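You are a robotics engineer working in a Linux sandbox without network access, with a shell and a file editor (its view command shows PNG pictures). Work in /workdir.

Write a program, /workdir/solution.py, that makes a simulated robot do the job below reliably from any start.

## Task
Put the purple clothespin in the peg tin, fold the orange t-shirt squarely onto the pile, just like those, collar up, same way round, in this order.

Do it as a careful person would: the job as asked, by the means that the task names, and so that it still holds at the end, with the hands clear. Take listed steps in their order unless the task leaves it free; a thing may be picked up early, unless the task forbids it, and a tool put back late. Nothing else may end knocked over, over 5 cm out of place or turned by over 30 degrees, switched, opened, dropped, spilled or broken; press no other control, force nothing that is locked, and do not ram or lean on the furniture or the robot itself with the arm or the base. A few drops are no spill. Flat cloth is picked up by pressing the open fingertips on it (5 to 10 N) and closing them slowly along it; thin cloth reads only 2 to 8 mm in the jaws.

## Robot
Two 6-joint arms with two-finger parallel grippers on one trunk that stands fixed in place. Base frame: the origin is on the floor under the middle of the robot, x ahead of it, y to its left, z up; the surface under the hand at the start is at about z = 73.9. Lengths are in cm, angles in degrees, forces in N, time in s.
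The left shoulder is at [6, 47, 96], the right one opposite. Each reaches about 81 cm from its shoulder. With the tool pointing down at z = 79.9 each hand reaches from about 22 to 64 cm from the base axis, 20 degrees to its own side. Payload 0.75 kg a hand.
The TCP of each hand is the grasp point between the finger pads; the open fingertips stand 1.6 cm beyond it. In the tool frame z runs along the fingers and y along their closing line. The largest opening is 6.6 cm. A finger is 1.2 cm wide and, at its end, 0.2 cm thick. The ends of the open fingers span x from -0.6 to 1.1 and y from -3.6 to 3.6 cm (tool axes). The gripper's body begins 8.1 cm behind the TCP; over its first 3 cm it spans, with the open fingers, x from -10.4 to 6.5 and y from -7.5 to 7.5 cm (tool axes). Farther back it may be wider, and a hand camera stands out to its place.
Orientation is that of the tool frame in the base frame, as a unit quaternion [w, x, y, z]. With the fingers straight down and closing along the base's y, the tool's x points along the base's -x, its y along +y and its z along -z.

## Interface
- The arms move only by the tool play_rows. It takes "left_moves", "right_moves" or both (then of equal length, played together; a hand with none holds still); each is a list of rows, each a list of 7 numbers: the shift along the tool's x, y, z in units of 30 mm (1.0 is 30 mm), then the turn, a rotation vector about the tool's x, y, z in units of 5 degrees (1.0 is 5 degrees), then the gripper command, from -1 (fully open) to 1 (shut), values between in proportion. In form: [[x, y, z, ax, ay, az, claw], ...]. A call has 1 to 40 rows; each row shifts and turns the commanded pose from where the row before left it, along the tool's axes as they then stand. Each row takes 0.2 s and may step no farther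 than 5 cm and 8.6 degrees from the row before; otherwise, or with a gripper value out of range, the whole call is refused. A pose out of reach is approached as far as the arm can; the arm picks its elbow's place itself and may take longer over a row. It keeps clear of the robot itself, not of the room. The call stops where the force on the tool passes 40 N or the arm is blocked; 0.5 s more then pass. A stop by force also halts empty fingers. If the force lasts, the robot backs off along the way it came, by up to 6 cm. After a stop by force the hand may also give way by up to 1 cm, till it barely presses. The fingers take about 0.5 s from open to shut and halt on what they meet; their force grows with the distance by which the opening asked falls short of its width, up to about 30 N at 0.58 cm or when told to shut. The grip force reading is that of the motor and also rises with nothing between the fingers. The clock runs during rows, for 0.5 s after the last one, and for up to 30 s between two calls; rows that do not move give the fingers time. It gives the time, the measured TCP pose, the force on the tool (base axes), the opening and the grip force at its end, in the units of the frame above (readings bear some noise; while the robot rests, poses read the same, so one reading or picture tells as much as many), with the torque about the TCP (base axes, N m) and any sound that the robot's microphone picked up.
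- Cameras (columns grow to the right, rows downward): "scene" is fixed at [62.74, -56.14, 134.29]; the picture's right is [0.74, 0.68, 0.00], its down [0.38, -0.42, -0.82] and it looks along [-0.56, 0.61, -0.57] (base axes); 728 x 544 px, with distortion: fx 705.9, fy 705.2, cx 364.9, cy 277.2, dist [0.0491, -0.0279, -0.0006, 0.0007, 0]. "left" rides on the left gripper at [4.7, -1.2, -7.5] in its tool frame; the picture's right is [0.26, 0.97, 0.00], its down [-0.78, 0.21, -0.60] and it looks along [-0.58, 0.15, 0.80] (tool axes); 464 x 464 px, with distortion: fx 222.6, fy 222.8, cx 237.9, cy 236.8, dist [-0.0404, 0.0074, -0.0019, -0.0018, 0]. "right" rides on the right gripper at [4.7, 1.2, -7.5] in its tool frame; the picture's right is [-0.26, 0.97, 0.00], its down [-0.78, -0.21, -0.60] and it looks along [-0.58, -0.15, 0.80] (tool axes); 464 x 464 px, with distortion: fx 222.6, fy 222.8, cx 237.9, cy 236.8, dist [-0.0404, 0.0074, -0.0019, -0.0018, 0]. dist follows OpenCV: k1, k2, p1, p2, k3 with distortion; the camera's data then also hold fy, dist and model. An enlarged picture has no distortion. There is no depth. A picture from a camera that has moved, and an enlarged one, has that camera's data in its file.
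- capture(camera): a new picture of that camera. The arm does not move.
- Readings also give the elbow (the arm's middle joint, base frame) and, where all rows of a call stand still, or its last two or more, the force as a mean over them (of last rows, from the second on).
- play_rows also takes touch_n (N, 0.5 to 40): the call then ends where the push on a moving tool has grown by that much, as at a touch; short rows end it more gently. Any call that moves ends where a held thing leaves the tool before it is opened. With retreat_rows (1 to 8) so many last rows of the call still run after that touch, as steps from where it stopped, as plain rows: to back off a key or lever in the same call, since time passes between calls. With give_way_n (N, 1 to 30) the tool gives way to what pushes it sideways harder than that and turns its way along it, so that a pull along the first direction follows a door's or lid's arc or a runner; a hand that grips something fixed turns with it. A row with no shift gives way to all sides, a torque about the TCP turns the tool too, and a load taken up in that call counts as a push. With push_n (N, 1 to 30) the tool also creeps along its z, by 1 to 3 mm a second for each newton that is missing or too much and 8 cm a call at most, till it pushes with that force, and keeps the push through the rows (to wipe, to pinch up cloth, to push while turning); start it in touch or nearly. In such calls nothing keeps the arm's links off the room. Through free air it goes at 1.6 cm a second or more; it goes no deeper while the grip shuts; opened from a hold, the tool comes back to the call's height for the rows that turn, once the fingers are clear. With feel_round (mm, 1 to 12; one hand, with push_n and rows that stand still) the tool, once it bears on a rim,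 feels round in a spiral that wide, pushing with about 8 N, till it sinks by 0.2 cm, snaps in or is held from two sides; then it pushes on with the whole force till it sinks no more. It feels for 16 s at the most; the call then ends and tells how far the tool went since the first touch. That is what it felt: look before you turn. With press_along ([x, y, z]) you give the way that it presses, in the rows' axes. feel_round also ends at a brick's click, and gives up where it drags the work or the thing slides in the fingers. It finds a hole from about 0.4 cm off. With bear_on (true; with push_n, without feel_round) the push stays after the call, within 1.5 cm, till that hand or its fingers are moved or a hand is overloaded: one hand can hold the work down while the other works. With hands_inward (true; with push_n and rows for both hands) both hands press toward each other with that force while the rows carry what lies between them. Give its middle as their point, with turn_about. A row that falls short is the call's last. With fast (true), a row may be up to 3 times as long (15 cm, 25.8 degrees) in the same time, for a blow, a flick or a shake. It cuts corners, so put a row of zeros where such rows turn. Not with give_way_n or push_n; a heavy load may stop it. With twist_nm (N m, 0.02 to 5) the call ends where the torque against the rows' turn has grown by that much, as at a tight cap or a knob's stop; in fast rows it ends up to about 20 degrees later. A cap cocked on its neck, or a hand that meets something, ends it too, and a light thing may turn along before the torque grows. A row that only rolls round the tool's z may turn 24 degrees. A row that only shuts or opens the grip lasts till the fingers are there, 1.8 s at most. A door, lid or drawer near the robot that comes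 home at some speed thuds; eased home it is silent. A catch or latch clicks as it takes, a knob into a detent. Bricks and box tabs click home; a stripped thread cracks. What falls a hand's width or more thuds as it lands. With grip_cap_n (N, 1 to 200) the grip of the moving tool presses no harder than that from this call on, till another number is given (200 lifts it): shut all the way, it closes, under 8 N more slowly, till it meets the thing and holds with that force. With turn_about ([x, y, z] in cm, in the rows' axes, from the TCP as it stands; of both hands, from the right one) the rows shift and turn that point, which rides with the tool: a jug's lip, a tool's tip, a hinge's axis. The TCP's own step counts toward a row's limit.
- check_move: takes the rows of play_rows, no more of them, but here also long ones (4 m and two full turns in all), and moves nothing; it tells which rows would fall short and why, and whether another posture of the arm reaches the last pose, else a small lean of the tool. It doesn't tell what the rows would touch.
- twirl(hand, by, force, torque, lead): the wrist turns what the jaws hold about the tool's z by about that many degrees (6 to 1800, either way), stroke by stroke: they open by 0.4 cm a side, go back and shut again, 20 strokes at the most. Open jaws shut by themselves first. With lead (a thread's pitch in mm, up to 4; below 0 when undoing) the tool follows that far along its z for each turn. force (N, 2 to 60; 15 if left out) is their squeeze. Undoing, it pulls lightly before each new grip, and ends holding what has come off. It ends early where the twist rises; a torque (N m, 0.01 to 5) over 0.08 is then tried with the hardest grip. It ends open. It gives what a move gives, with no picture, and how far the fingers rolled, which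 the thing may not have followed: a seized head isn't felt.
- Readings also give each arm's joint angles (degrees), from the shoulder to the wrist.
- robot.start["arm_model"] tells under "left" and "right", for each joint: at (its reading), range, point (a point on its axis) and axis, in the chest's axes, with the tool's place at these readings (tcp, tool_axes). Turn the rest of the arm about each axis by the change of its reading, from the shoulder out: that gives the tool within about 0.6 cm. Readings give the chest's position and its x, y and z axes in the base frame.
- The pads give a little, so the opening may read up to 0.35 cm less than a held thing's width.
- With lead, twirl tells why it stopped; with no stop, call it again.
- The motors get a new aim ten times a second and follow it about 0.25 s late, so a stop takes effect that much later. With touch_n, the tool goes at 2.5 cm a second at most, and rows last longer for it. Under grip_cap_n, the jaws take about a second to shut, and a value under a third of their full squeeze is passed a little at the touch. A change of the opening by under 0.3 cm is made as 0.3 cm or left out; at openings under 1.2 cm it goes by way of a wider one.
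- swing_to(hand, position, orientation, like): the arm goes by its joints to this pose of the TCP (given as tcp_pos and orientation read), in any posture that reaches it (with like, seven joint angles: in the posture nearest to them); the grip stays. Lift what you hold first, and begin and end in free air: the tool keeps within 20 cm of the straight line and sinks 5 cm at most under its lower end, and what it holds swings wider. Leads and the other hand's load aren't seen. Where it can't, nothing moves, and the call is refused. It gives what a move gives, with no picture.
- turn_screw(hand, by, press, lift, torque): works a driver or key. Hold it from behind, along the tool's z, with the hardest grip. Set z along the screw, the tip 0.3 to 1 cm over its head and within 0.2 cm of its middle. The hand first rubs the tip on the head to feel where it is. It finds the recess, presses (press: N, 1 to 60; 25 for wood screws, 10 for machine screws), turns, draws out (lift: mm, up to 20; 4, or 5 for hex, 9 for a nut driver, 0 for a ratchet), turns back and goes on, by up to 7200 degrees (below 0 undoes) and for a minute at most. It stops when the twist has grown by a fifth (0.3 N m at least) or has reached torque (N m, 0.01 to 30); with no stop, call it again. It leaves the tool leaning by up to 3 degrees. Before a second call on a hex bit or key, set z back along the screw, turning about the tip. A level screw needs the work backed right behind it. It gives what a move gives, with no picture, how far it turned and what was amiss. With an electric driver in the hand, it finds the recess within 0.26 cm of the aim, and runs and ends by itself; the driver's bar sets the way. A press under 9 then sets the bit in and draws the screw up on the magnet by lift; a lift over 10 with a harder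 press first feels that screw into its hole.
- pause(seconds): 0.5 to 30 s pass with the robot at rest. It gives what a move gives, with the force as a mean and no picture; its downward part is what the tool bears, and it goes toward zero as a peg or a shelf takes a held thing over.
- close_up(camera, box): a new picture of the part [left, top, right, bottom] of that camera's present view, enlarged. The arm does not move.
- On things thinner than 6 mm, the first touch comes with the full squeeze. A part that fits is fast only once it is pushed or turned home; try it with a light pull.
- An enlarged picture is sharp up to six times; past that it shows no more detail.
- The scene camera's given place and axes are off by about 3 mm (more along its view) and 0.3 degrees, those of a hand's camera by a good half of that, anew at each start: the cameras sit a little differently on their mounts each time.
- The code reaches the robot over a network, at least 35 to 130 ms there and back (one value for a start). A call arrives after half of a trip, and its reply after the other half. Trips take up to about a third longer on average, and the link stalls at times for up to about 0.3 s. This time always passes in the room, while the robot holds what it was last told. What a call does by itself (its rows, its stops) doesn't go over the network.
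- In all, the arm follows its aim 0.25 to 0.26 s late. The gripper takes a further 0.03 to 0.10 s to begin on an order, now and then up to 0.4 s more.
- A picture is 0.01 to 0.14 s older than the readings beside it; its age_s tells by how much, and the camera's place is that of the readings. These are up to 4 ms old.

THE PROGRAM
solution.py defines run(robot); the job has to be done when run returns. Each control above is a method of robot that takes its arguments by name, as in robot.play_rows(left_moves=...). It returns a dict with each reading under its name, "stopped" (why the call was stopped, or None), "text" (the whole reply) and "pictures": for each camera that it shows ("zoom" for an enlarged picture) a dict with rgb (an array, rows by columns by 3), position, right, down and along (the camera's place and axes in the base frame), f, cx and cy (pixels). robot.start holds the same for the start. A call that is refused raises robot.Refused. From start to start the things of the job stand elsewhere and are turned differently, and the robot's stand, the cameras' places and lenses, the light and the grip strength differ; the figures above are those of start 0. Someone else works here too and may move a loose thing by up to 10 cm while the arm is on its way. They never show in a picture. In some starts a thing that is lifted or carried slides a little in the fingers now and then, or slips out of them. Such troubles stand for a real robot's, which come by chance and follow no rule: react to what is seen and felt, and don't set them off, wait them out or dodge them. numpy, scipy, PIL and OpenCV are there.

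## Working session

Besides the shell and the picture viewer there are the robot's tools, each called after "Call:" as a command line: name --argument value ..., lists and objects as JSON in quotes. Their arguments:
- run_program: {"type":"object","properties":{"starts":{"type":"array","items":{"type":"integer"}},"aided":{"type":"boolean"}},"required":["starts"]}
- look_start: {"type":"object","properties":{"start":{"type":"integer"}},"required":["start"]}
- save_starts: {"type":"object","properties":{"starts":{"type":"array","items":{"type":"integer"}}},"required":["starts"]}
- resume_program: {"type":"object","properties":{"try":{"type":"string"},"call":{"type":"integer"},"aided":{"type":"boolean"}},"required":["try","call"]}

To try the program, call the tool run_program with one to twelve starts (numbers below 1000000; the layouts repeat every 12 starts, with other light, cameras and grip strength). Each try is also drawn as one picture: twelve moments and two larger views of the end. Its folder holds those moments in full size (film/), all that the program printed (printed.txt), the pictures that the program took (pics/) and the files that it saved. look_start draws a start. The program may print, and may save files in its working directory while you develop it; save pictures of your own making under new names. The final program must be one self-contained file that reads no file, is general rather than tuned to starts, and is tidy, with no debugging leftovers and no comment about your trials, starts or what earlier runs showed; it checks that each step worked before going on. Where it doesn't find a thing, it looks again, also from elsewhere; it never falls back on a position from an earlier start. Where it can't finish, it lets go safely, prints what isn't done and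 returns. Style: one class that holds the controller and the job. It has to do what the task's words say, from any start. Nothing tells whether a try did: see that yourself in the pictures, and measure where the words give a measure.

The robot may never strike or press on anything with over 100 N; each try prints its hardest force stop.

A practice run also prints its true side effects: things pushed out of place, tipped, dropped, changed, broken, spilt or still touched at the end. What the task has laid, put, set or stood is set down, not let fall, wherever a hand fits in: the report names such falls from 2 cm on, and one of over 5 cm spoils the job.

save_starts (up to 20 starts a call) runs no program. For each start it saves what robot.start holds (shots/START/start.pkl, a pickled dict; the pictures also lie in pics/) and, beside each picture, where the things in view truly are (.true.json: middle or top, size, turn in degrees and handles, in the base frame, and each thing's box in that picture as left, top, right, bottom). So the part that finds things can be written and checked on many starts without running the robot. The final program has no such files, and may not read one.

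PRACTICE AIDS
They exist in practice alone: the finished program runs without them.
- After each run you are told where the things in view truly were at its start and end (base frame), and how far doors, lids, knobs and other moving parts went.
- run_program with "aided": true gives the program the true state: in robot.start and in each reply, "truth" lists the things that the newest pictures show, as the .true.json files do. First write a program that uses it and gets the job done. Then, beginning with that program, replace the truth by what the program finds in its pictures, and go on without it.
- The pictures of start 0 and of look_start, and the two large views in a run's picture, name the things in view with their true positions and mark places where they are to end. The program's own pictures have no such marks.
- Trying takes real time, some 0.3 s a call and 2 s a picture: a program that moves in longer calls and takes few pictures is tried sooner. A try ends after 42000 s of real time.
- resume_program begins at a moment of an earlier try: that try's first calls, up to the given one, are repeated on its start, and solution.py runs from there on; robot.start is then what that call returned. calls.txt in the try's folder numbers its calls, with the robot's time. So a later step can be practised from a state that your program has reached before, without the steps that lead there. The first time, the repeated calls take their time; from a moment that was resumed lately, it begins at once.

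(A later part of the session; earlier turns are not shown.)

```bash
cd /workdir; cat src/b_ctl.py
```

```text
class Laundry:
    """The controller and the job."""

    def __init__(self, robot):
        self.robot = robot
        self.reading = robot.start
        self.aim = {hand: self.pose(hand) for hand in SIDE}
        self.gap = dict.fromkeys(SIDE, OPEN)
        self.table = 73.9       # as told, until it has been touched
        self.squint = {}        # each hand camera's angular error, in its arm's axes
        self.free = 1           # the side away from the pile
        self.tin = self.pile = self.shirt = self.packet = None

    # ------------------------------------------------------------ moving

    def pose(self, hand):
        w, x, y, z = self.reading[hand + "_orientation"]
        turn = Rotation.from_quat([x, y, z, w])
        return np.array(self.reading[hand + "_tcp_pos"], float) + TIP * turn.apply(UP), turn

    def tip(self, hand):
        return self.pose(hand)[0]

    def at(self, pose, u, v, height=0.):
        return placed(pose, (u, v)) + (self.table + height) * UP

    def holds(self, *hands, width=.08):
        gaps = [(self.reading[h + "_finger_gap"], self.reading[h + "_grasp_force"]) for h in hands]
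        return all(gap >= width and (force >= 3 or gap >= .3) for gap, force in gaps)

    def rows(self, hand, path):
        tip, turn = self.aim[hand]
        tcp, rows = tip - TIP * turn.apply(UP), []
        for tip, new_turn, gap in path:
            new_tcp = tip - TIP * new_turn.apply(UP)
            shift, twist = turn.inv().apply(new_tcp - tcp), (turn.inv() * new_turn).as_rotvec()
            rows.append(np.r_[shift / 3, np.degrees(twist) / 5, np.clip(1 - 2 * gap / OPEN, -1, 1)].tolist())
            tcp, turn = new_tcp, new_turn
        return rows

    def play(self, paths, **options):
        """Play each hand's rows of (tip, turn, gap); False if they were stopped."""
        for first in range(0, max(map(len, paths.values())), 40):
            parts = {hand: path[first:first + 40] for hand, path in paths.items()}
            moves = {hand + "_moves": self.rows(hand, part) for hand, part in parts.items()}
            self.reading = self.robot.play_rows(**moves, **options)
            for hand, part in parts.items():
                tip, turn, self.gap[hand] = part[-1]
                lag = self.tip(hand) - tip
                self.aim[hand] = tip, turn
                if self.reading["stopped"] or ("hand out of reach" in self.reading["text"]
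                                               and np.linalg.norm(lag) > 2):
                    self.aim[hand] = self.pose(hand)
                elif "push_n" in options:
                    way = turn.apply(options["press_along"])
                    self.aim[hand] = tip + way * (lag @ way + .1 * options["push_n"]), turn
                elif lag[2] < 0 or self.reading[hand + "_force"][2] < 2:
                    self.aim[hand] = tip + (lag[2] - np.clip(lag[2], -.6, .2)) * UP, turn
            if self.reading["stopped"]:
                return False
        return True

    def move(self, ways, step=4., rest=0, **options):
        """Move hands together through waypoints (tip, turn, gap); what is left out stays."""
        paths = {hand: [(*self.aim[hand], self.gap[hand])] for hand in ways}
        for stops in zip(*ways.values()):
            legs, count = {}, 1
            for hand, stop in zip(ways, stops):
                last = paths[hand][-1]
                tip, turn, gap = (old if new is None else new for new, old in zip([*stop, None, None], last))
                turn = reaching(hand, tip, turn, .3)
                shift, twist = tip - last[0], (turn * last[1].inv()).as_rotvec()
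                legs[hand] = last, shift, twist, gap
                count = max(count, np.linalg.norm(shift) / step, np.degrees(np.linalg.norm(twist)) / 8.3)
            for hand, (last, shift, twist, gap) in legs.items():
                paths[hand] += [(last[0] + t * shift, Rotation.from_rotvec(t * twist) * last[1], gap)
                                for t in np.linspace(0, 1, int(np.ceil(count)) + 1)[1:]]
        return self.play({hand: path[1:] + path[-1:] * rest for hand, path in paths.items()}, **options)

    def settle(self, goals, axes=1., tries=2):
        """Make up for the way by which the soft joints trail their aim."""
        for _ in range(tries):
            errors = {hand: (goal - self.tip(hand)) * axes for hand, goal in goals.items()}
            ways = {hand: [(self.aim[hand][0] + .9 * error,)] for hand, error in errors.items()
                    if .35 < np.linalg.norm(error) < 4}
            if not ways or not self.move(ways, step=1.5):
                return

    def pushing(self, hands, force):
        down = np.mean([self.aim[hand][1].inv().apply(-UP) for hand in hands], 0)
        return {"push_n": force, "press_along": (down / np.linalg.norm(down)).tolist()}

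    def press(self, hands, force=5):
        """Sink until the fingertips bear on what is under them."""
        for count in [5] + [3] * 9:
            before = {hand: self.tip(hand)[2] for hand in hands}
            self.play({h: [(*self.aim[h], self.gap[h])] * count for h in hands}, **self.pushing(hands, force))
            hands = [h for h in hands if self.reading[h + "_force"][2]
                     < np.interp(before[h] - self.tip(h)[2], [.05, .2, .6], [1.5, 3.5, 4.5])]
            if not hands:
                return

    def ease_off(self, hand, clearance):
        """Rise from a press until the fingertips are just clear."""
        height = self.tip(hand)[2] + clearance
        for step in [.5] + [.3] * 7:
            self.move({hand: [(self.aim[hand][0] + step * UP,)]})
            if self.tip(hand)[2] >= height and self.reading[hand + "_force"][2] < 1.5:
                return

    def rise(self, hands, height):
        ways = {hand: [(self.aim[hand][0] * LEVEL + (self.table + height) * UP,)] for hand in hands
                if self.aim[hand][0][2] < self.table + height - 1}
        if ways:
            self.move(ways)

    def park(self, *hands):
        self.rise(hands, 10)
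        self.move({h: [(np.array([36, 38 * SIDE[h], self.table + 26]), tool(), OPEN)] for h in hands})

    def carry(self, ways, committed):
        """Carry cloth through the waypoints; False if it had to be taken back the same way.

        That happens when a hand loses it before the waypoint committed; later it falls into place.
        """
        self.move(ways, step=2.5, rest=1)
        if self.holds(*ways):
            return True
        hand = next(iter(ways))
        reached = np.argmin([np.linalg.norm(stop[0] - self.tip(hand)) for stop in ways[hand]])
        self.move({h: way[reached::1 if reached >= committed else -1] for h, way in ways.items()}, step=2.5)
        return reached >= committed

    def let_go(self, sweeps, gap=1.3):
        """Open a little and draw the fingers off the cloth along each hand's sweep."""
        self.move({hand: [(None, None, gap)] * 2 + [(self.aim[hand][0] + sweep,),
                                                    (self.aim[hand][0] + 1.15 * sweep + 4 * UP,)]
                   for hand, sweep in sweeps.items()}, step=1.3)

    # ------------------------------------------------------------ looking

    def picture(self, camera):
        """A new picture, with the camera's known error taken out and the doubt that remains."""
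        picture = dict(self.robot.capture(camera=camera)["pictures"][camera])
        eye = np.array(picture["position"], float)
        picture.update(position=eye, pivot=eye, doubt=(.3, .3))
        if camera in SIDE:
            picture.update(pivot=self.tip(camera), doubt=(4., .5))
        if camera in self.squint:
            tip = self.tip(camera)
            arm = Rotation.from_euler("z", azimuth(camera, tip), degrees=True)
            turn = Rotation.from_rotvec(np.radians(arm.apply(self.squint[camera])))
            picture.update({axis: turn.apply(picture[axis]) for axis in ("right", "down", "along")},
                           position=tip + turn.apply(eye - tip), doubt=(.8, .4))
        return picture

    def view(self, camera):
        picture = self.picture(camera)
        return {**picture, **colour_masks(picture)}

    def find(self, thing, height, least, most):
        """The points of the thing's largest patch, looking from more and more places."""
        for spot in (None, (38, 38), (30, 18), (44, 52), (27, 45)):
            if spot:
                self.rise(SIDE, 14)
                self.move({hand: [(np.array([spot[0], spot[1] * side, self.table + 26]), tool(), OPEN)]
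                           for hand, side in SIDE.items()}, rest=1)
            found = [patch for camera in ("scene", *SIDE)
                     for patch in patches(self.view(camera), thing, self.table + height, least, most)]
            if found:
                return max(found, key=len)
        raise RuntimeError(f"the {thing} is nowhere to be seen")

    def look_down(self, hand, pose, height):
        self.rise([hand], 14)
        self.move({hand: [(self.at(pose, -3, 0, height), tool(pose[2] - 15 * SIDE[hand], -12, pose[2]), OPEN)]}, rest=1)
        return self.view(hand)

    def survey(self):
        """Views of the middle of the table from all three cameras."""
        self.rise(SIDE, 9)
        self.move({hand: [(np.array([37, 19 * side, self.table + 25]), tool(-40 * side), OPEN)]
                   for hand, side in SIDE.items()}, rest=1)
        return [self.view(camera) for camera in (*SIDE, "scene")]

    # ------------------------------------------------------------ the clothespin

    def see_tin(self, views):
        """Update the tin's place; False if too little of it shows."""
        found = [patch for view in views for patch in patches(view, "tin", self.table + 2.5, 20, 260)]
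        if not found:
            return False
        middle, _, covered, _ = fit(views, "tin", tin_outline, max(found, key=len).mean(0)[:2], [4, 4],
                                    self.table + np.linspace(.2, TIN_HEIGHT, 3), 5)
        self.tin = np.r_[middle, 0.]
        return covered > .25

    def pick_peg(self, hand, peg):
        """Close in on the peg, looking again on the way, and lift it."""
        yaw = azimuth(hand, self.at(peg, 0, 0))
        for height in (10, 4, 4, 4):
            yaw += wrapped(peg[2] - yaw, 180)
            tip = self.at(peg, 0, 0, height)
            self.move({hand: [(tip, tool(yaw, base_lean(tip), 180), OPEN)]}, rest=1)
            found = patches(self.view(hand), "peg", self.table + .8, 2.5, 30)
            if not found:
                return False
            peg = pose_of(found[0])
            if height < 5 and np.linalg.norm(peg[:2] - tip[:2]) < 1.5 and abs(wrapped(peg[2] - yaw, 180)) < 20:
                break
        else:
            return False
        tip = self.at(peg, 0, 0, 2.5)
        self.move({hand: [(tip, tool(yaw + wrapped(peg[2] - yaw, 180), base_lean(tip), 180), 4.2)]})
        self.settle({hand: tip}, LEVEL)
        self.press([hand])
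        touched = self.tip(hand)[2] - 2.1 * abs(self.pose(hand)[1].apply([0, 1, 0])[2])
        if abs(touched - self.table) < 2:
            self.table = touched - .1
        self.ease_off(hand, .25)
        self.move({hand: [(None, None, 0.)]}, rest=5, grip_cap_n=15)
        self.rise([hand], 9)
        return self.holds(hand, width=.6)

    def set_peg_down(self, hand, tip):
        """Lower the peg till it touches and leave it; False if it is caught up too high."""
        self.move({hand: [(self.aim[hand][0] * LEVEL + (tip[2] + 2) * UP,)]}, step=1.5)
        self.settle({hand: tip}, LEVEL, 1)
        self.press([hand])
        down = self.tip(hand)[2] < tip[2] + 1.6
        if down:
            self.move({hand: [(self.aim[hand][0] + .6 * UP, None, 2.8)]}, rest=2)
        self.rise([hand], 10)
        return down

    def lay_peg_in_tin(self, hand):
        for _ in range(5):
            tip = self.at(self.tin, 0, 0, 9.5)
            self.move({hand: [(tip, tool(0, base_lean(tip), 180))]}, rest=1)
            if not self.holds(hand, width=.6):
                return False
            if not (self.see_tin([self.view(hand)]) or self.see_tin([self.view("scene")])):
                self.move({hand: [(np.array([34, tip[1], self.table + 28]), tool(0, 15, 180))]}, rest=1)
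                self.see_tin([self.view(hand), self.view("scene")])
            elif np.linalg.norm(self.tin[:2] - tip[:2]) < 2.5:
                tip = self.at(self.tin, 0, 0, 6.5)
                self.move({hand: [(tip,)]})
                self.settle({hand: tip}, LEVEL)
                if self.holds(hand, width=.6) and self.set_peg_down(hand, self.at(self.tin, 0, 0, .4)):
                    return True
        raise RuntimeError("the clothespin does not go into the tin")

    def pass_peg_on(self, hand):
        """Leave the peg where the other hand reaches it; gives its pose, or None if it was lost."""
        between = np.array([36., 0., self.table])
        self.move({hand: [(between + 7 * UP, tool())]})
        held = self.holds(hand, width=.6)
        if held and not self.set_peg_down(hand, between):
            raise RuntimeError("there is no room to pass the clothespin on")
        self.park(hand)
        return between * LEVEL if held else None

    def put_peg_away(self):
        self.tin = np.r_[self.find("tin", 2.5, 30, 260).mean(0)[:2], 0.]
        tin_hand, passed = HAND[1 if self.tin[1] > 0 else -1], None
        for _ in range(8):
            peg, passed = pose_of(self.find("peg", .8, 2.5, 30)) if passed is None else passed, None
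            if np.linalg.norm(peg[:2] - self.tin[:2]) < TIN_RADIUS - 1:
                return
            near = np.linalg.norm(peg[:2] - SHOULDER[tin_hand][:2]) < 59
            hand = tin_hand if near or peg[1] * SIDE[tin_hand] > 0 else HAND[-SIDE[tin_hand]]
            if self.tip(HAND[-SIDE[hand]])[1] * SIDE[hand] > -35:
                self.park(HAND[-SIDE[hand]])
            if not self.pick_peg(hand, peg):
                self.move({hand: [(self.aim[hand][0] * LEVEL + (self.table + 22) * UP, None, OPEN)]}, rest=1)
            elif hand != tin_hand:
                passed = self.pass_peg_on(hand)
            elif self.lay_peg_in_tin(hand):
                view = self.view(hand)
                self.see_tin([view])
                if all(np.linalg.norm(patch.mean(0)[:2] - self.tin[:2]) < TIN_RADIUS - 1
                       for patch in patches(view, "peg", self.table + 1.2, 1.5, 30)):
                    return
        raise RuntimeError("the clothespin could not be carried to the tin")
```

```bash
cd /workdir; cat src/c_job.py
```

```text
    # ------------------------------------------------------------ folding

    def see_pile(self):
        hand = HAND[-self.free]
        for _ in range(3):
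            views = [self.look_down(hand, self.pile, 24)]
            found = patches(views[0], "pile", self.table + PILE_HEIGHT, 100, 700)
            points = found[0] if found else self.find("pile", PILE_HEIGHT, 100, 700)
            middle, _, yaw = cv2.minAreaRect(points[:, :2].astype(np.float32))
            guess = [*middle, wrapped(yaw, 90), PILE_LENGTH, PILE_WIDTH]
            views.append(self.look_down(hand, guess, 13))
            self.pile, _, covered, _ = fit(views, "pile", packet_outline, guess, [3, 3, 10, .3, .3],
                                           [self.table + PILE_HEIGHT - 1], 4)
            if covered > .6:
                return
        raise RuntimeError("the pile cannot be made out")

    def see_flat_shirt(self):
        """Find the spread shirt; its known outline also shows how the hand cameras squint."""
        views = self.survey()
        found = [patch for view in views for patch in patches(view, "shirt", self.table, 300, 3000)[:1]]
        if not found:
            found = [self.find("shirt", 0, 300, 3000)]
            views = [self.view(camera) for camera in (*SIDE, "scene")]
        middle = np.percentile(np.vstack(found), [2, 98], axis=0).mean(0)
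        self.shirt, errors, covered, _ = fit(views, "shirt", shirt_outline, [middle[0] - 22, middle[1], 0],
                                             [8, 8, 15], [self.table + .2], 11)
        if covered < .5:
            raise RuntimeError("the t-shirt does not lie spread out")
        for hand, error in zip(SIDE, errors):
            arm = Rotation.from_euler("z", azimuth(hand, self.tip(hand)), degrees=True)
            self.squint[hand] = self.squint.get(hand, 0) + arm.inv().apply(error)

    def see_shirt(self, guess, views=None):
        """Update the shirt's shape; False if it does not lie folded as the guess has it."""
        spread = [4, 4, 8] + [1e-3, .8, .8] * (len(guess) // 3 - 1)
        self.shirt, _, covered, beyond = fit(views or self.survey(), "shirt", shirt_outline, guess, spread,
                                             [self.table + .5], least_x=0 if len(guess) == 3 else 26)
        return covered > .5 and beyond < .08 and np.all(abs(self.shirt[3:].reshape(-1, 3)[:, 1:] - 8.3) < 3.5)

    def slide(self, goal, u, lead=0.):
        """Draw the whole shirt along the table under one fingertip, till its hem is at goal."""
        shift = np.r_[np.subtract(goal, self.shirt[:2]), 0.]
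        way = shift / np.linalg.norm(shift)
        start = self.at(self.shirt, u, 0) + lead * way
        hand = HAND[1 if (start + shift / 2)[1] > 0 else -1]
        farthest = max(start, start + shift, key=lambda p: np.linalg.norm(p - SHOULDER[hand]))
        turn = reaching(hand, farthest, tool(-40 * SIDE[hand]), 2)
        self.move({hand: [(start + 6 * UP, turn, 1.3), (start + 1.8 * UP,)]})
        self.press([hand])
        end = self.aim[hand][0] * UP + self.tip(hand) * LEVEL + shift + 1.6 * way
        self.move({hand: [(end,)]}, step=1.2, **self.pushing([hand], 3))
        if not self.see_shirt(np.r_[goal, self.shirt[2:]]):
            raise RuntimeError("the t-shirt rumpled as it was slid")

    def pinch(self, grips, outline, gap, overhang=.7):
        """Pinch up the cloth's edge; grips gives (landmark, edge point, outward heading, turn) per hand.

        Gives the height at which each hand felt the table, or None if one came up empty.
        """
        shift = {hand: np.zeros(3) for hand in grips}

        def stop(hand, height):
            _, edge, out, turn = grips[hand]
            across = turn.apply([0, 1, 0])
            across *= np.sign(across @ heading(out))
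            beyond = overhang if across[2] < -.06 or overhang > 1 else -.3
            return edge + shift[hand] + (beyond - deeper) * heading(out) - across * gap / 2 + height * UP, turn

        def look(hand, search):
            landmark, edge, out, _ = grips[hand]
            seen = landmark_shift(self.picture(hand), outline + shift[hand], landmark + shift[hand], search)
            shift[hand] += heading(out) * (seen @ heading(out)) if landmark is edge else seen

        empty = list(grips)
        for deeper in (0., .6, 1.):
            self.move({h: [(*stop(h, 7), 6.), stop(h, 3)] for h in empty}, rest=1, grip_cap_n=200)
            for hand in empty:
                look(hand, 3.5)
            astray = empty
            for _ in range(3):
                self.move({h: [(*stop(h, 1.5), gap)] for h in astray})
                self.settle({h: stop(h, 1.5)[0] for h in astray}, LEVEL)
                self.press(astray, 6)
                for hand in astray:
                    shift[hand][2] += self.tip(hand)[2] - stop(hand, 0)[0][2]
                    look(hand, 1.5)
                misses = {h: self.tip(h) - stop(h, 0)[0] for h in astray}
                astray = [h for h, miss in misses.items()
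                          if abs(miss @ heading(grips[h][2])) > .6 or np.linalg.norm(miss) > 1.1]
                if not astray:
                    break
            self.play({h: [(*self.aim[h], 0.)] * 2 for h in empty}, **self.pushing(empty, 6))
            self.move({h: [(self.tip(h) + 2.4 * UP,)] for h in empty}, step=1)
            empty = [h for h in grips if not self.holds(h)]
            if not empty:
                return {hand: shift[hand][2] for hand in grips}
            gap += .5
        self.let_go({hand: 1.5 * heading(grips[hand][2]) for hand in grips}, 2.5)
        return None

    def lay_side_over(self, side, goal, lifts):
        """Take that side's sleeve and hem, draw the shirt to goal and turn the side in."""
        shirt, out = self.shirt, self.shirt[2] + 90 * side
        sleeve, hem = HAND[side], HAND[-side]
        held = {sleeve: (33.6, 24.8, 14.4, lifts[0]), hem: (2.2, 14.4, 5.6, lifts[1])}

        def upright(hand, tip, yaw):
            return tool(yaw, 15 if hand == sleeve else -.35 * base_lean(tip), yaw)

        def grip(hand, landmark, u, v):
            edge, inner = self.at(shirt, u, v * side), self.at(shirt, u, (v - 1) * side)
            turn = leaned(upright(hand, edge, shirt[2]), 10, out + 180)
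            turn = reaching(hand, inner, turn, .7, shirt[2] if hand == sleeve else None)
            return self.at(shirt, landmark[0], landmark[1] * side), edge, out, turn

        def stop(hand, pose, v, height):
            tip = self.at(pose, held[hand][0], v * side, height + felt[hand])
            return tip, reaching(hand, tip, upright(hand, tip, pose[2]), 1.2)

        def drawn(hand, share):
            _, v, _, lift = held[hand]
            return stop(hand, shirt[:3] + share * (goal - shirt[:3]), v - .115 * lift**1.5, lift)

        def swung(hand, angle):
            _, v, radius, _ = held[hand]
            across, up, _ = radius * heading(angle)
            return stop(hand, goal, v - radius + across, 1.5 + .8 * up)

        felt = self.pinch({sleeve: grip(sleeve, FLAT_SIDE[3], 34, 25.3), hem: grip(hem, FLAT_SIDE[0], 1.8, 16.65)},
                          shirt_outline(shirt), 3.3)
        if felt is None:
            return
        self.move({h: [drawn(h, share) for share in np.linspace(0, 1, 6)] for h in held}, step=2.5)
        if self.holds(*held):
            self.settle({h: drawn(h, 1)[0] for h in held}, tries=1)
            angles = range(60 if lifts[1] < 5 else 90, 181, 15)
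            if self.carry({h: [swung(h, angle) for angle in angles] for h in held}, angles.index(150)):
                self.settle({h: swung(h, 180)[0] for h in held})
                self.let_go({h: -2.8 * side * heading(goal[2] + 90) for h in held})
                return
            self.move({h: [swung(h, angle) for angle in (45, 0)] for h in held}, step=2.5)
        self.move({h: [(self.aim[h][0] * LEVEL + (self.table + 2) * UP + heading(out),)] for h in held}, step=2)
        self.let_go({h: 2 * heading(out) for h in held}, 2.)

    def fold_side(self, side, goal, lifts):
        """Fold one side in. The far hand reaches its hem corner only with the shirt off centre."""
        goal = np.r_[goal, 0.]
        for _ in range(3):
            flat = len(self.shirt) == 3
            start = [np.clip(self.shirt[0], 24, 25.5), -side * (10 if flat else 7.5)]
            if (np.linalg.norm(start - self.shirt[:2]) > 2) if flat else (self.shirt[1] * side > -4.5):
                self.slide(start, *((23.3, 13) if flat else (20, 0)))
            before = self.shirt
            self.lay_side_over(side, goal, lifts)
            views = self.survey()
            if self.see_shirt(np.r_[goal, before[3:], side, 8.3, 9.3], views):
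                return
            if not self.see_shirt(np.r_[(goal + before[:3]) / 2, before[3:]], views):
                break
        raise RuntimeError("a side of the t-shirt does not lie folded in")

    def fold_first_side(self):
        self.pile = np.r_[self.find("pile", PILE_HEIGHT, 100, 700).mean(0)[:2], 0.]
        self.free = 1 if self.pile[1] < 0 else -1
        self.see_flat_shirt()
        self.see_pile()
        self.see_flat_shirt()
        room = -(np.vstack([tin_outline(self.tin[:2]), packet_outline(self.pile)])[:, 1] * self.free).max()
        goal = 24, -self.free * np.clip(room - 10, 6.5, 9)
        self.fold_side(-self.free, goal, (8.3, 3.6) if room > 26 else (12.5, 8.))

    def fold_second_side(self):
        self.fold_side(self.free, (20.5, 1.5 * self.free), (8.3, 3.6))

    def see_packet(self, guess, views, height=0.):
        """Update the folded shirt's shape; False if it is not a tidy oblong."""
        self.packet, _, covered, beyond = fit(views, "shirt", packet_outline, guess, [4, 4, 15, 1.5, 1.5],
                                              self.table + height + np.array([.8, 1.8]))
        return covered > .45 and beyond < .08 and np.all(abs(self.packet[3:] - self.pile[3:]) < 4)

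    def lay_collar_over(self):
        """Take both shoulders, draw the hem clear of the robot, and roll them back low onto it."""
        shirt, yaw, slant = self.shirt, self.shirt[2], 38.

        def turned(hand, progress, tilt):
            side, out = SIDE[hand], slant * (1 - 2 * progress)
            return leaned(tool(yaw + side * (out + 90), 32, yaw + side * (out - 90)), tilt, yaw + side * out + 180)

        def stop(hand, u, height, progress, tilt=0., v=0.):
            tip = self.at(shirt, u, v + SIDE[hand] * span / 2, height + felt[hand])
            return tip, reaching(hand, tip, turned(hand, progress, tilt))

        def ways(*stops):
            return {hand: [stop(hand, *s) for s in stops] for hand in SIDE}

        def grip(hand):
            side, width = SIDE[hand], np.clip(widths[hand][1], 8.3, 10.5)
            edge = self.at(shirt, 46.2 - .38 * width, (width - .6) * side)
            turn = reaching(hand, edge - heading(yaw), turned(hand, 0, 8), .5, yaw + side * (slant - 90))
            return self.at(shirt, 43.3, (width - 1.6) * side), edge, yaw + slant * side, turn

        widths = {HAND[round(side)]: widths for side, *widths in shirt[3:].reshape(-1, 3)}
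        felt = self.pinch({hand: grip(hand) for hand in SIDE}, shirt_outline(shirt), 4.)
        if felt is None:
            return None
        span = np.linalg.norm(self.tip("left") - self.tip("right"))
        u = 29 - shirt[0]
        self.shirt = drawn = np.r_[placed(shirt, (u, 0))[:2], shirt[2:]]
        self.move(ways((42, 4, 0), (u + 38, 11.5, 0)), step=2.5, rest=1)
        if not (self.holds(*SIDE) and self.carry(ways((u + 34, 6.5, .2), (u + 25, 6, .5), (u + 13, 6, .85, -8),
                                                      (u + 6, 6, 1, -10)), 3)):
            self.move(ways((u + 37, 2, 0)), step=2.5)
            self.let_go({h: 1.5 * heading(yaw + slant * s) for h, s in SIDE.items()}, 2.)
            return None
        corners = {h: self.at(drawn, 0, s * widths[h][0], .4) for h, s in SIDE.items()}
        hem = np.mean([corner + landmark_shift(self.picture(h), shirt_outline(drawn), corner, 5)
                       for h, corner in corners.items()], 0) - self.at(shirt, 0, 0)
        u, v = hem @ heading(yaw) - 3.8, hem @ heading(yaw + 90) - .5 * self.free
        self.carry(ways((u + 1.5, 4.5, 1, -15, v), (u, 2.2, 1, -18, v)), 0)
        self.settle({h: stop(h, u, 2.2, 1, -18, v)[0] for h in SIDE})
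        self.let_go({h: 2.4 * heading(yaw + (190 - slant) * s) for h, s in SIDE.items()}, 1.6)
        return np.r_[placed(shirt, (u + 9, v))[:2], yaw + 180, PILE_LENGTH, 18.3]

    def fold_in_half(self):
        for _ in range(3):
            neck = placed(self.shirt, (NECK, 0))[:2]
            if neck[0] + .7 * abs(neck[1]) > 66.5:
                self.slide(self.shirt[:2] + [63.5, 0] - neck, 20)
            guess = self.lay_collar_over()
            views = self.survey()
            if guess is not None and self.see_packet(guess, views):
                return
            if not self.see_shirt(self.shirt, views):
                break
        raise RuntimeError("the t-shirt does not lie folded in half")

    # ------------------------------------------------------------ onto the pile

    def tow_round(self, x, yaw):
        """Pinch the fold and tow the packet through a U-turn; it follows like a trailer."""
        free, hand, packet, trail = self.free, HAND[self.free], self.packet, 15.5
        fold, course = self.at(packet, -packet[3] / 2, 0), wrapped(packet[2] + 180 - 90 * free) + 90 * free
        turn = reaching(hand, fold, leaned(tool(course - 90 * free), 8, course + 180))
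        felt = self.pinch({hand: (fold, fold, course, turn)}, packet_outline(packet), 4.6, 1.4)
        if felt is None:
            return packet
        axle = self.tip(hand) * LEVEL - trail * heading(course) + (self.table + 3) * UP
        track = [(axle, course)]
        if course * free < 45 and x + 5 - axle[0] > 6:
            goal = axle + (x + 5 - axle[0]) * np.array([1, .45 * free, 0])
            track += zip(*curve(axle, course, goal, 45 * free, 7))
        courses = np.linspace(track[-1][1], yaw + 180 * free, 18)
        for course in courses[1:]:
            track.append((track[-1][0] + 2 * np.radians(abs(courses[1] - courses[0])) * heading(course), course))
        self.move({hand: [(a + trail * heading(c), tool(c - 90 * free)) for a, c in track]}, step=3)
        course = angle_of(self.aim[hand][1].apply([-1, 0, 0])) + 90 * free
        middle = self.tip(hand) - 9 * heading(course)
        self.let_go({hand: 2 * heading(course)}, 2.)
        return np.r_[middle[:2], wrapped(course + 180), packet[3:]]

    def turn_packet(self):
        """Turn the packet the pile's way round and leave it where an easy arc leads to the pile."""
        self.see_pile()
        x = np.clip(placed(self.pile, (0, 22 * self.free))[0] - 4, 40, 47)
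        bearing = angle_of(self.pile[:2] - [x, 12 * self.free]) + 90 * self.free
        yaw = np.clip(2 * bearing - self.pile[2] + 16 * self.free, -15, 15)
        for _ in range(3):
            guess = self.tow_round(x, yaw)
            if not self.see_packet(guess, self.survey()):
                break
            if abs(wrapped(self.packet[2] - yaw)) < 35:
                return
        raise RuntimeError("the folded t-shirt could not be turned round")

    def scoop(self, hand, edge, yaw, depth):
        """Slide one finger under the packet's side and clamp all its layers."""
        inward, gap = heading(yaw - 90 * SIDE[hand]), 6.
        turn = reaching(hand, edge + (depth + 3) * inward + 2 * UP, tool(yaw, 40, angle_of(inward)), 1., yaw)
        across = turn.apply([0, 1, 0])
        across *= np.sign(across[2])
        tip = edge - 2 * inward + across * gap / 2
        self.move({hand: [(tip + 7 * UP, turn, gap), (tip + 1.8 * UP,)]}, rest=1)
        self.settle({hand: tip}, LEVEL)
        self.press([hand], 4)
        self.move({hand: [(self.aim[hand][0] + (depth + 2.5) * inward,)]}, step=.8, **self.pushing([hand], 3))
        tip = self.aim[hand][0]
        self.play({hand: [(tip - .42 * (gap - g) * across, turn, g) for g in (4.5, 3, 1.5, 0, 0)]})
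        if self.holds(hand, width=.55):
            return True
        self.let_go({hand: -(depth + 2) * inward}, 3.)
        return False

    def tow_onto_pile(self, hand):
        """Tow the clamped packet to the pile, raise its front over the edge and lay it down."""
        free, pile, packet, trail, crab = self.free, self.pile, self.packet, 14., 8.
        offset = self.tip(hand) - self.at(packet, 0, 0)
        offset = np.array([offset @ heading(packet[2]) + .4, offset @ heading(packet[2] + 90) - .6 * free])
        start, goal = self.tip(hand) * LEVEL, placed(pile, offset)
        straight = min(12, np.linalg.norm(goal - start) / 2)
        first, last = (yaw - (90 + crab) * free for yaw in (packet[2], pile[2]))
        axles, courses = curve(start - trail * heading(first), first, goal - (trail + straight) * heading(last), last, 16)
        track = [(a + trail * heading(c), c) for a, c in zip(axles, courses)]
        track += [(goal - share * straight * heading(last), last) for share in (.8, .55, .38, .2, .1, 0)]
        way = []
        for tip, course in track:
            yaw = course + (90 + crab) * free
            front = placed([*tip[:2], yaw], [(u, -3 * free) for u in np.linspace(-11, 13, 7)])
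            height = min(np.interp(outside(front, packet_outline(pile)).min(), [-3, 0, 5], [12.6, 11.5, 2.8]),
                         np.interp(np.linalg.norm(tip - goal), [0, 2.5, 6.5], [5.6, 9, 12.6]))
            way.append((tip + (self.table + height) * UP, tool(yaw, 20 if height < 4 else 3, yaw + 90 * free)))
        if self.move({hand: way}, step=2.5):
            self.settle({hand: way[-1][0]}, tries=1)
        tip, turn = self.aim[hand]
        yaw = angle_of(turn.apply([-1, 0, 0]))
        out = heading(yaw - 90 * free)
        self.packet = np.r_[placed([*tip[:2], yaw], -offset)[:2], yaw, packet[3:]]
        self.move({hand: [(tip + (gap - 1) / 2 * out, None, gap) for gap in (2, 3.5, 5)]
                   + [(tip + 2 * out + 7 * UP,)]}, step=1.2)

    def stack_packet(self):
        hand = HAND[-self.free]
        self.park(HAND[self.free])
        for _ in range(4):
            if np.linalg.norm(self.packet[:2] - self.pile[:2]) < 9:
                return
            if not self.see_packet(self.packet, [self.look_down(hand, self.packet, height) for height in (22, 11)]):
                break
            edge = self.at(self.packet, 10 - self.packet[3] / 2, -self.free * self.packet[4] / 2)
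            edge[2] += PILE_HEIGHT * (outside(edge[None], packet_outline(self.pile))[0] < 2)
            if self.scoop(hand, edge, self.packet[2], 2.8):
                self.tow_onto_pile(hand)
        raise RuntimeError("the folded t-shirt could not be carried onto the pile")

    def smooth_pile(self):
        """Pat down the side that was clamped, and measure the shirt against the pile."""
        hand, turn = HAND[-self.free], tool(self.pile[2])
        spots = [self.at(self.pile, u, -6 * self.free, PILE_HEIGHT) for u in (0, 4.5, -4)]
        self.move({hand: [(spot + height * UP, turn, 2.5) for spot in spots for height in (7, .8, .8, 6.5)]}, step=1.6)
        tidy = self.see_packet(self.pile, [self.look_down(hand, self.pile, height) for height in (15, 24)], PILE_HEIGHT)
        sides = np.array([(.5, 0), (0, .5), (-.5, 0), (0, -.5)])
        misses = outside(placed(self.packet, sides * self.packet[3:]), packet_outline(self.pile))
        if not tidy or abs(misses).max() > 2.5 or abs(self.packet[2] - self.pile[2]) > 12:
            raise RuntimeError("the t-shirt does not lie square on the pile")

    # ------------------------------------------------------------ the job

    def give_up(self):
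        """Set down whatever is held and draw the hands clear."""
        for hand in SIDE:
            self.aim[hand] = self.pose(hand)
            if self.holds(hand):
                self.press([hand])
                self.move({hand: [(None, None, 3.)]}, rest=2)
        self.rise(SIDE, 16)

    def steps(self):
        return [("putting the clothespin in the tin", self.put_peg_away),
                ("folding in the t-shirt's first side", self.fold_first_side),
                ("folding in its second side", self.fold_second_side),
                ("folding it in half", self.fold_in_half),
                ("turning it the pile's way round", self.turn_packet),
                ("laying it on the pile", self.stack_packet),
                ("making it smooth and square there", self.smooth_pile)]

    def work(self):
        steps = self.steps()
        for number, (_, step) in enumerate(steps):
            try:
                step()
            except (RuntimeError, self.robot.Refused) as trouble:
                print(f"Stopped because {trouble}. Not done: " + "; ".join(name for name, _ in steps[number:]))
                self.give_up()
                return


def run(robot):
    Laundry(robot).work()
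```

```bash
cd /workdir; cat src/d_dev.py; cat src/mk.py; cat src/x_t.py; cat src/x_dry.py; cat dev/ed.py; cat dev/x16.py; cat dev/ev.py; cat dev/yw.py; cat dev/lg.sh; ls runs | tail -30
```

```text
# ---- development wrapper
import pickle, sys, time, base64, builtins, traceback
np.set_printoptions(suppress=True, precision=1, linewidth=250)
LOG = []; RAW = []
def log(*a): LOG.append(' '.join(' '.join(str(x) for x in a).split()))
def print(*a): log("PRINT", *a); builtins.print(*a)
_fit, _lm = fit, landmark_shift
def slim(v): return {k: (cv2.imencode(".jpg", v[k], [1, 97, cv2.IMWRITE_JPEG_SAMPLING_FACTOR, 0x111111])[1] if k == "rgb" else v[k]) for k in v if k not in ("shirt", "peg", "tin", "pile", "dark", "plain")}
def fit(views, thing, outline, guess, *a, **kw):
    r = _fit(views, thing, outline, guess, *a, **kw); log("FIT", thing, r[0], f"cov {r[2]:.2f} out {r[3]:.2f}", "guess", np.array(guess, float)[:3])
    RAW.append(("fit", dict(views=[slim(v) for v in views], thing=thing, outline=outline.__name__, guess=guess, args=a, kw=kw, res=r))); return r
def landmark_shift(p, outline, at, *a):
    r = _lm(p, outline, at, *a); log("LM", r[:2]); RAW.append(("lm", dict(p=slim(p), outline=outline, at=at, args=a, res=r))); return r
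class Spy:
    def __init__(s, robot): s.r = robot; s.start = robot.start; s.Refused = robot.Refused; s.n = BASE; s.job = None; s.t0 = time.time(); s.seen = {}
    def __getattr__(s, name):
        def call(**k):
            f = sys._getframe(1); names = []
            while f and f.f_code.co_name != "work": names.append(f.f_code.co_name); f = f.f_back
            names = [n for n in names if n not in ("play", "move", "<listcomp>", "<genexpr>", "go", "view", "picture")]
            r = getattr(s.r, name)(**k); s.n += 1; RAW.append((s.n, {a: b for a, b in r.items() if a != 'pictures'} | ({'pic': slim(r['pictures'][k['camera']])} if name == 'capture' else {})))
            t = f"{s.n} {'<'.join(names[:2])} {k.get('camera', '')} t={r.get('time_s', '')} {r.get('stopped') or ''}"
            if name == "play_rows":
                s.job.reading = r
                for h in SIDE:
                    if h + "_moves" in k:
                        p, R = s.job.pose(h); t += f" | {h[0]} {p} d={p - s.job.ends[h]} l={np.degrees(np.arccos(min(1, -R.apply(UP)[2]))):.0f} F={np.round(r[h + '_force']).astype(int)} g={r[h + '_finger_gap']}/{r[h + '_grasp_force']:.0f}"
                t += "".join(" !! " + x[:5] + x[51:130] for x in r["text"].split("\n") if "out of reach" in x)
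                t += " ".join(x for x in r["text"].split("\n") if "sound" in x.lower() or "heard" in x)
            log(t)
            for x in r.get("truth", []):
                if x["name"] == "orange t-shirt": d = f"mid {x['centre']} own {np.array(x['own_corners'])} neck {x['neck']} top {x['top_z']} Q {np.array(x['corners'])}"
                elif "centre" in x and "yaw" in x: d = f"{x['centre']} {x['yaw']}"
                else: continue
                key = x["name"] + (str(x["foot_top_z"][1] - x["foot_top_z"][0] > 2.25) if "folded" in x["name"] else "")
                if s.seen.get(key) != d: s.seen[key] = d; log("TRUE", x["name"], d)
            return r
        return call
class Dev(Laundry):
    def play(self, paths, **o):
        self.ends = {h: p[-1][0] for h, p in paths.items()}
        return super().play(paths, **o)
    def steps(self):
        def wrap(i, f):
            def go():
                STATES[i] = (self.robot.n, pickle.dumps({k: v for k, v in self.__dict__.items() if k not in ("robot", "ends")} | {"reading": {k: v for k, v in self.reading.items() if k not in ("pictures", "truth", "arm_model")}, "aim": {h: (a[0], a[1].as_quat()) for h, a in self.aim.items()}}))
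                log("STAGE", i, f.__name__, "call", self.robot.n, "table", round(self.table, 2), "squint", *self.squint.values(), f"w={time.time() - self.robot.t0:.0f}"); f()
            return go
        return [(n, wrap(i, f)) for i, (n, f) in enumerate(super().steps())][FIRST:LAST + 1]
STATES = {}
def run(robot):
    spy = Spy(robot); state = STATE and pickle.loads(base64.b64decode(STATE))
    if state: spy.start = state["reading"]
    job = spy.job = Dev(spy)
    if state: job.__dict__.update(state); job.aim = {h: (a[0], Rotation.from_quat(a[1])) for h, a in job.aim.items()}
    try: job.work()
    except Exception: print(traceback.format_exc()[-600:])
    finally:
        open("log.txt", "w").write("\n".join(LOG) + "\n"); pickle.dump(RAW, open("raw.pkl", "wb")); pickle.dump(STATES, open("states.pkl", "wb"))
"""mk.py final | mk.py dev [LAST] | mk.py RUN STAGE [LAST]"""
import sys,pickle,base64,os
a=sys.argv[1:]; S=''.join(open('/workdir/src/'+f).read() for f in('a_head.py','b_ctl.py','c_job.py'))
open('/workdir/src/core.py','w').write(S)
if a[0]!='final':
    S+=open('/workdir/src/d_dev.py').read()
    if a[0]=='dev': S+=f"BASE=0;FIRST=0;LAST={a[1] if a[1:] else 99};STATE=None\n"
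    else:
        n,st=pickle.load(open(f'/workdir/runs/{a[0]}/states.pkl','rb'))[int(a[1])]; print('resume at call',n)
        S+=f"BASE={n};FIRST={a[1]};LAST={a[2] if a[2:] else 99};STATE={base64.b64encode(st)!r}\n"
    if os.environ.get('X'): S+=open('/workdir/src/'+os.environ['X']).read()
open('/workdir/solution.py','w').write(S); compile(S,'s','exec')
BASE = 194
def check_pile(s):
    hand = "right"; pile = s.pile; free = 1
    s.reading = s.robot.r.start; s.aim[hand] = s.pose(hand); s.gap[hand] = 0.
    snap = lambda: s.robot.capture(camera="scene")
    tip, out = s.aim[hand][0], heading(pile[2] - 90 * free)
    s.move({hand: [(tip + (gap - 1) / 2 * out, None, gap) for gap in (2, 3.5, 5)] + [(tip + 2 * out + 7 * UP,)]}, step=1.2)
    for u, v in ((0, -6), (4.5, -6), (-4.5, -6), (-7.5, 0), (0, 5), (5, 5)):
        spot = s.at(pile, u, v, PILE_HEIGHT)
        s.move({hand: [(spot + 7.5 * UP, tool(pile[2]), 2.5), (spot + .8 * UP,), (spot + .8 * UP,), (spot + 6.5 * UP,)]}, step=1.5)
    Laundry.check_pile(s)
    s.move({hand: [(np.array([30, -20, 100.]),)]}); snap()
Dev.check_pile = check_pile
Dev.holds = lambda s, *h, **k: True
_sp = Laundry.see_pile
def see_pile(s): s.pile = np.array([48.7, -42.5, -3, 21.4, 18.9])
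Dev.see_pile = see_pile
def see_flat(s): s.survey(); s.shirt = np.array([19.9, .7, -1.])
Dev.see_flat_shirt = see_flat
def see_shirt(s, guess, views=None): s.shirt = np.array(guess, float); views or s.survey(); return True
Dev.see_shirt = see_shirt
def see_packet(s, guess, views=None, h=0): s.packet = np.array(guess, float); return True
Dev.see_packet = see_packet
def peg(s): s.tin = np.array([25, -35., 0])
Dev.put_peg_away = peg
landmark_shift = lambda *a: np.zeros(3)
def ed(f,*pairs):
    p='/workdir/src/'+f; s=open(p).read()
    for a,b in zip(pairs[::2],pairs[1::2]):
        if isinstance(a,tuple):
            i=s.index(a[0]); j=s.index(a[1],i+1); s=s[:i]+b+s[j:]
        else:
            assert s.count(a)==1,(s.count(a),a); s=s.replace(a,b)
    open(p,'w').write(s)
from st import *
from core import *
def plan(packet,pile,free=1,trail=14.,crab=8.,st=12):
    offset=np.array([0,-5.]); start=placed(packet,offset); goal=placed(pile,offset)
    first,last=(yaw-(90+crab)*free for yaw in(packet[2],pile[2]))
    a,c=curve(start-trail*heading(first),first,goal-(trail+st)*heading(last),last,16)
    return np.array([p+trail*heading(q) for p,q in zip(a,c)]),c
for r in runs('026,034'):
    I=stage_items(r); F=[f for k,f in raw(r) if k=='fit']
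    pile=[f for f in F if f['thing']=='pile'][-1]['res'][0]; p0=[v for k,v in I[4] if k=='fit'][-1]['res'][0]; tin=[f for f in F if f['thing']=='tin'][-1]['res'][0]
    T,c=plan(p0,pile); d=np.linalg.norm(T[:,:2]-[6,-47],axis=1)
    cl=min(outside(np.r_[tin,0][None],packet_outline([*placed([*t[:2],q+98],(0,5))[:2],q+98,21,18]))[0]-5.2 for t,q in zip(T,c))
    print(r,p0[:3],pile[:3],'tin',tin,'xmax %.0f reach %.0f tinclear %.1f'%(T[:,0].max(),d.max(),cl),(c[[0,3,7,11,15]]+98).round())
R={k:v for k,v in raw('034_start110') if isinstance(k,int)}; print([l for l in R[182]['text'].split('\n') if not l.startswith(('left_','right_','chest'))],R[182]['stopped'])
"""ev.py RUNNO : final views + truth in the pile's frame"""
import sys; sys.path[:0]=['/workdir/dev','/workdir/src']
from fv import *
import glob,os,re
np.set_printoptions(suppress=True,precision=1,linewidth=200)
def runs(no): return sorted((os.path.basename(d) for n in no.split(',') for d in glob.glob(f'/workdir/runs/{n}_*')),key=lambda r:(r[:3],int(r.split('start')[1])))
def tr(v,name):
    c=[t for t in v.get('truth',[]) if t['name'].startswith(name) and 'centre' in t]
    return max(c,key=lambda t:t['centre'][2]) if c else None
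def loc(P,pile):
    th=pile['yaw']+90; d=np.array(P,float)-pile['centre']
    return np.stack([d@core.heading(th),d@core.heading(th+90),np.array(P)[...,2]-pile['foot_top_z'][1]],-1)
def aligned(v,pose,z,px=400,half=17):
    a,b=np.mgrid[half:-half:px*1j,half:-half:px*1j]
    X=core.placed(pose,np.dstack([a,b]))+[0,0,z]
    return core.sample(v,v['rgb'],X)
if __name__=='__main__':
    T=[]
    for r in runs(sys.argv[1]):
        W=raw(r); R=[v for k,v in W if isinstance(k,int)]; F=[f for k,f in W if k=='fit']
        s=[tr(v,'orange') for v in R if tr(v,'orange')]; p=[tr(v,'folded') for v in R if tr(v,'folded')]
        if s and p:
            s=s[-1];p=p[-1]; Q=loc(s['corners'],p); Q=Q[np.argsort(np.arctan2(Q[:,1],Q[:,0]))]
            print(r[4:],'mid',loc(s['centre'],p),'neck',loc(s['neck'],p)[:2],'top',round(s['top_z']-p['foot_top_z'][1],1),'Q',*Q[:,:2])
        im=aligned(dec(F[-1]['views'][-1]),F[-1]['guess'],np.mean(F[-1]['args'][1])); cv2.putText(im,r,(3,14),0,.5,(0,0,255)); T.append(im)
    sheet(T,4)
from st import *
def qyaw(t,near):
    Q=np.array(t['corners'])[:,:2]; e=np.roll(Q,-1,0)-Q
    return near+np.mean(core.wrapped(core.angle_of(e.T)-near,90))
for r in runs(sys.argv[1]):
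    I=stage_items(r); W=raw(r); F=[f for k,f in W if k=='fit']
    if 6 not in I: continue
    pile=[f for f in F if f['thing']=='pile'][-1]['res'][0]; p0=[v for k,v in I[4] if k=='fit'][-1]['res'][0]; p1=F[-1]['res'][0]
    R=[v for k,v in W if isinstance(k,int)]; tp=[tr(v,'folded') for v in R if tr(v,'folded')][-1]
    t0=[tr(v,'orange') for k,v in I[4] if isinstance(k,int) and tr(v,'orange')][-1]; t1=[tr(v,'orange') for v in R if tr(v,'orange')][-1]
    b=core.angle_of(pile[:2]-p0[:2])+90; ty=tp['yaw']+90
    d=np.r_[p1[:2]-pile[:2],0]; e=np.r_[pile[:2]-tp['centre'][:2],0]
    ax=lambda t: core.angle_of(np.array(t['neck'])-t['centre'])
    print(f"{r:12} start {p0[2]:5.1f} (Q {qyaw(t0,p0[2]):5.1f} ax {ax(t0):5.1f}) bear {b:5.1f} dist {np.linalg.norm(pile[:2]-p0[:2]):.0f} pile {pile[2]:5.1f} ({ty:3.0f}) err fit {p1[2]-pile[2]:5.1f} Q {qyaw(t1,ty)-ty:5.1f} ax {ax(t1)-ty:5.1f} off {d@core.heading(ty):4.1f} {d@core.heading(ty+90):4.1f} size {p0[3:]} {p1[3:]} pileerr {e@core.heading(ty):4.1f} {e@core.heading(ty+90):4.1f}")
#!/bin/bash
# lg.sh RUN FROMSTAGE TOSTAGE [T]
awk -v a=$2 -v b=$3 '/^STAGE/{s=$2} s>=a&&s<=b' /workdir/runs/$1/log.txt | grep -v " t=$" | { if [ -z "$4" ]; then grep -v "^TRUE"; else sed 's/ Q \[.*//'; fi; } | sed 's/\[ /[/g; s/\. / /g; s/\.\]/]/g; s/-0 /0 /g; s/<[a-z_]*//' | cut -c1-230
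026_start9
027_start9
028_start9
029_start7
030_start0
030_start11
030_start5
030_start7
030_start8
030_start9
031_start7
032_start7
033_start108
033_start109
033_start110
033_start111
033_start112
033_start113
033_start114
033_start115
033_start116
033_start117
033_start118
033_start119
034_start109
034_start110
034_start111
034_start112
034_start114
034_start118
```

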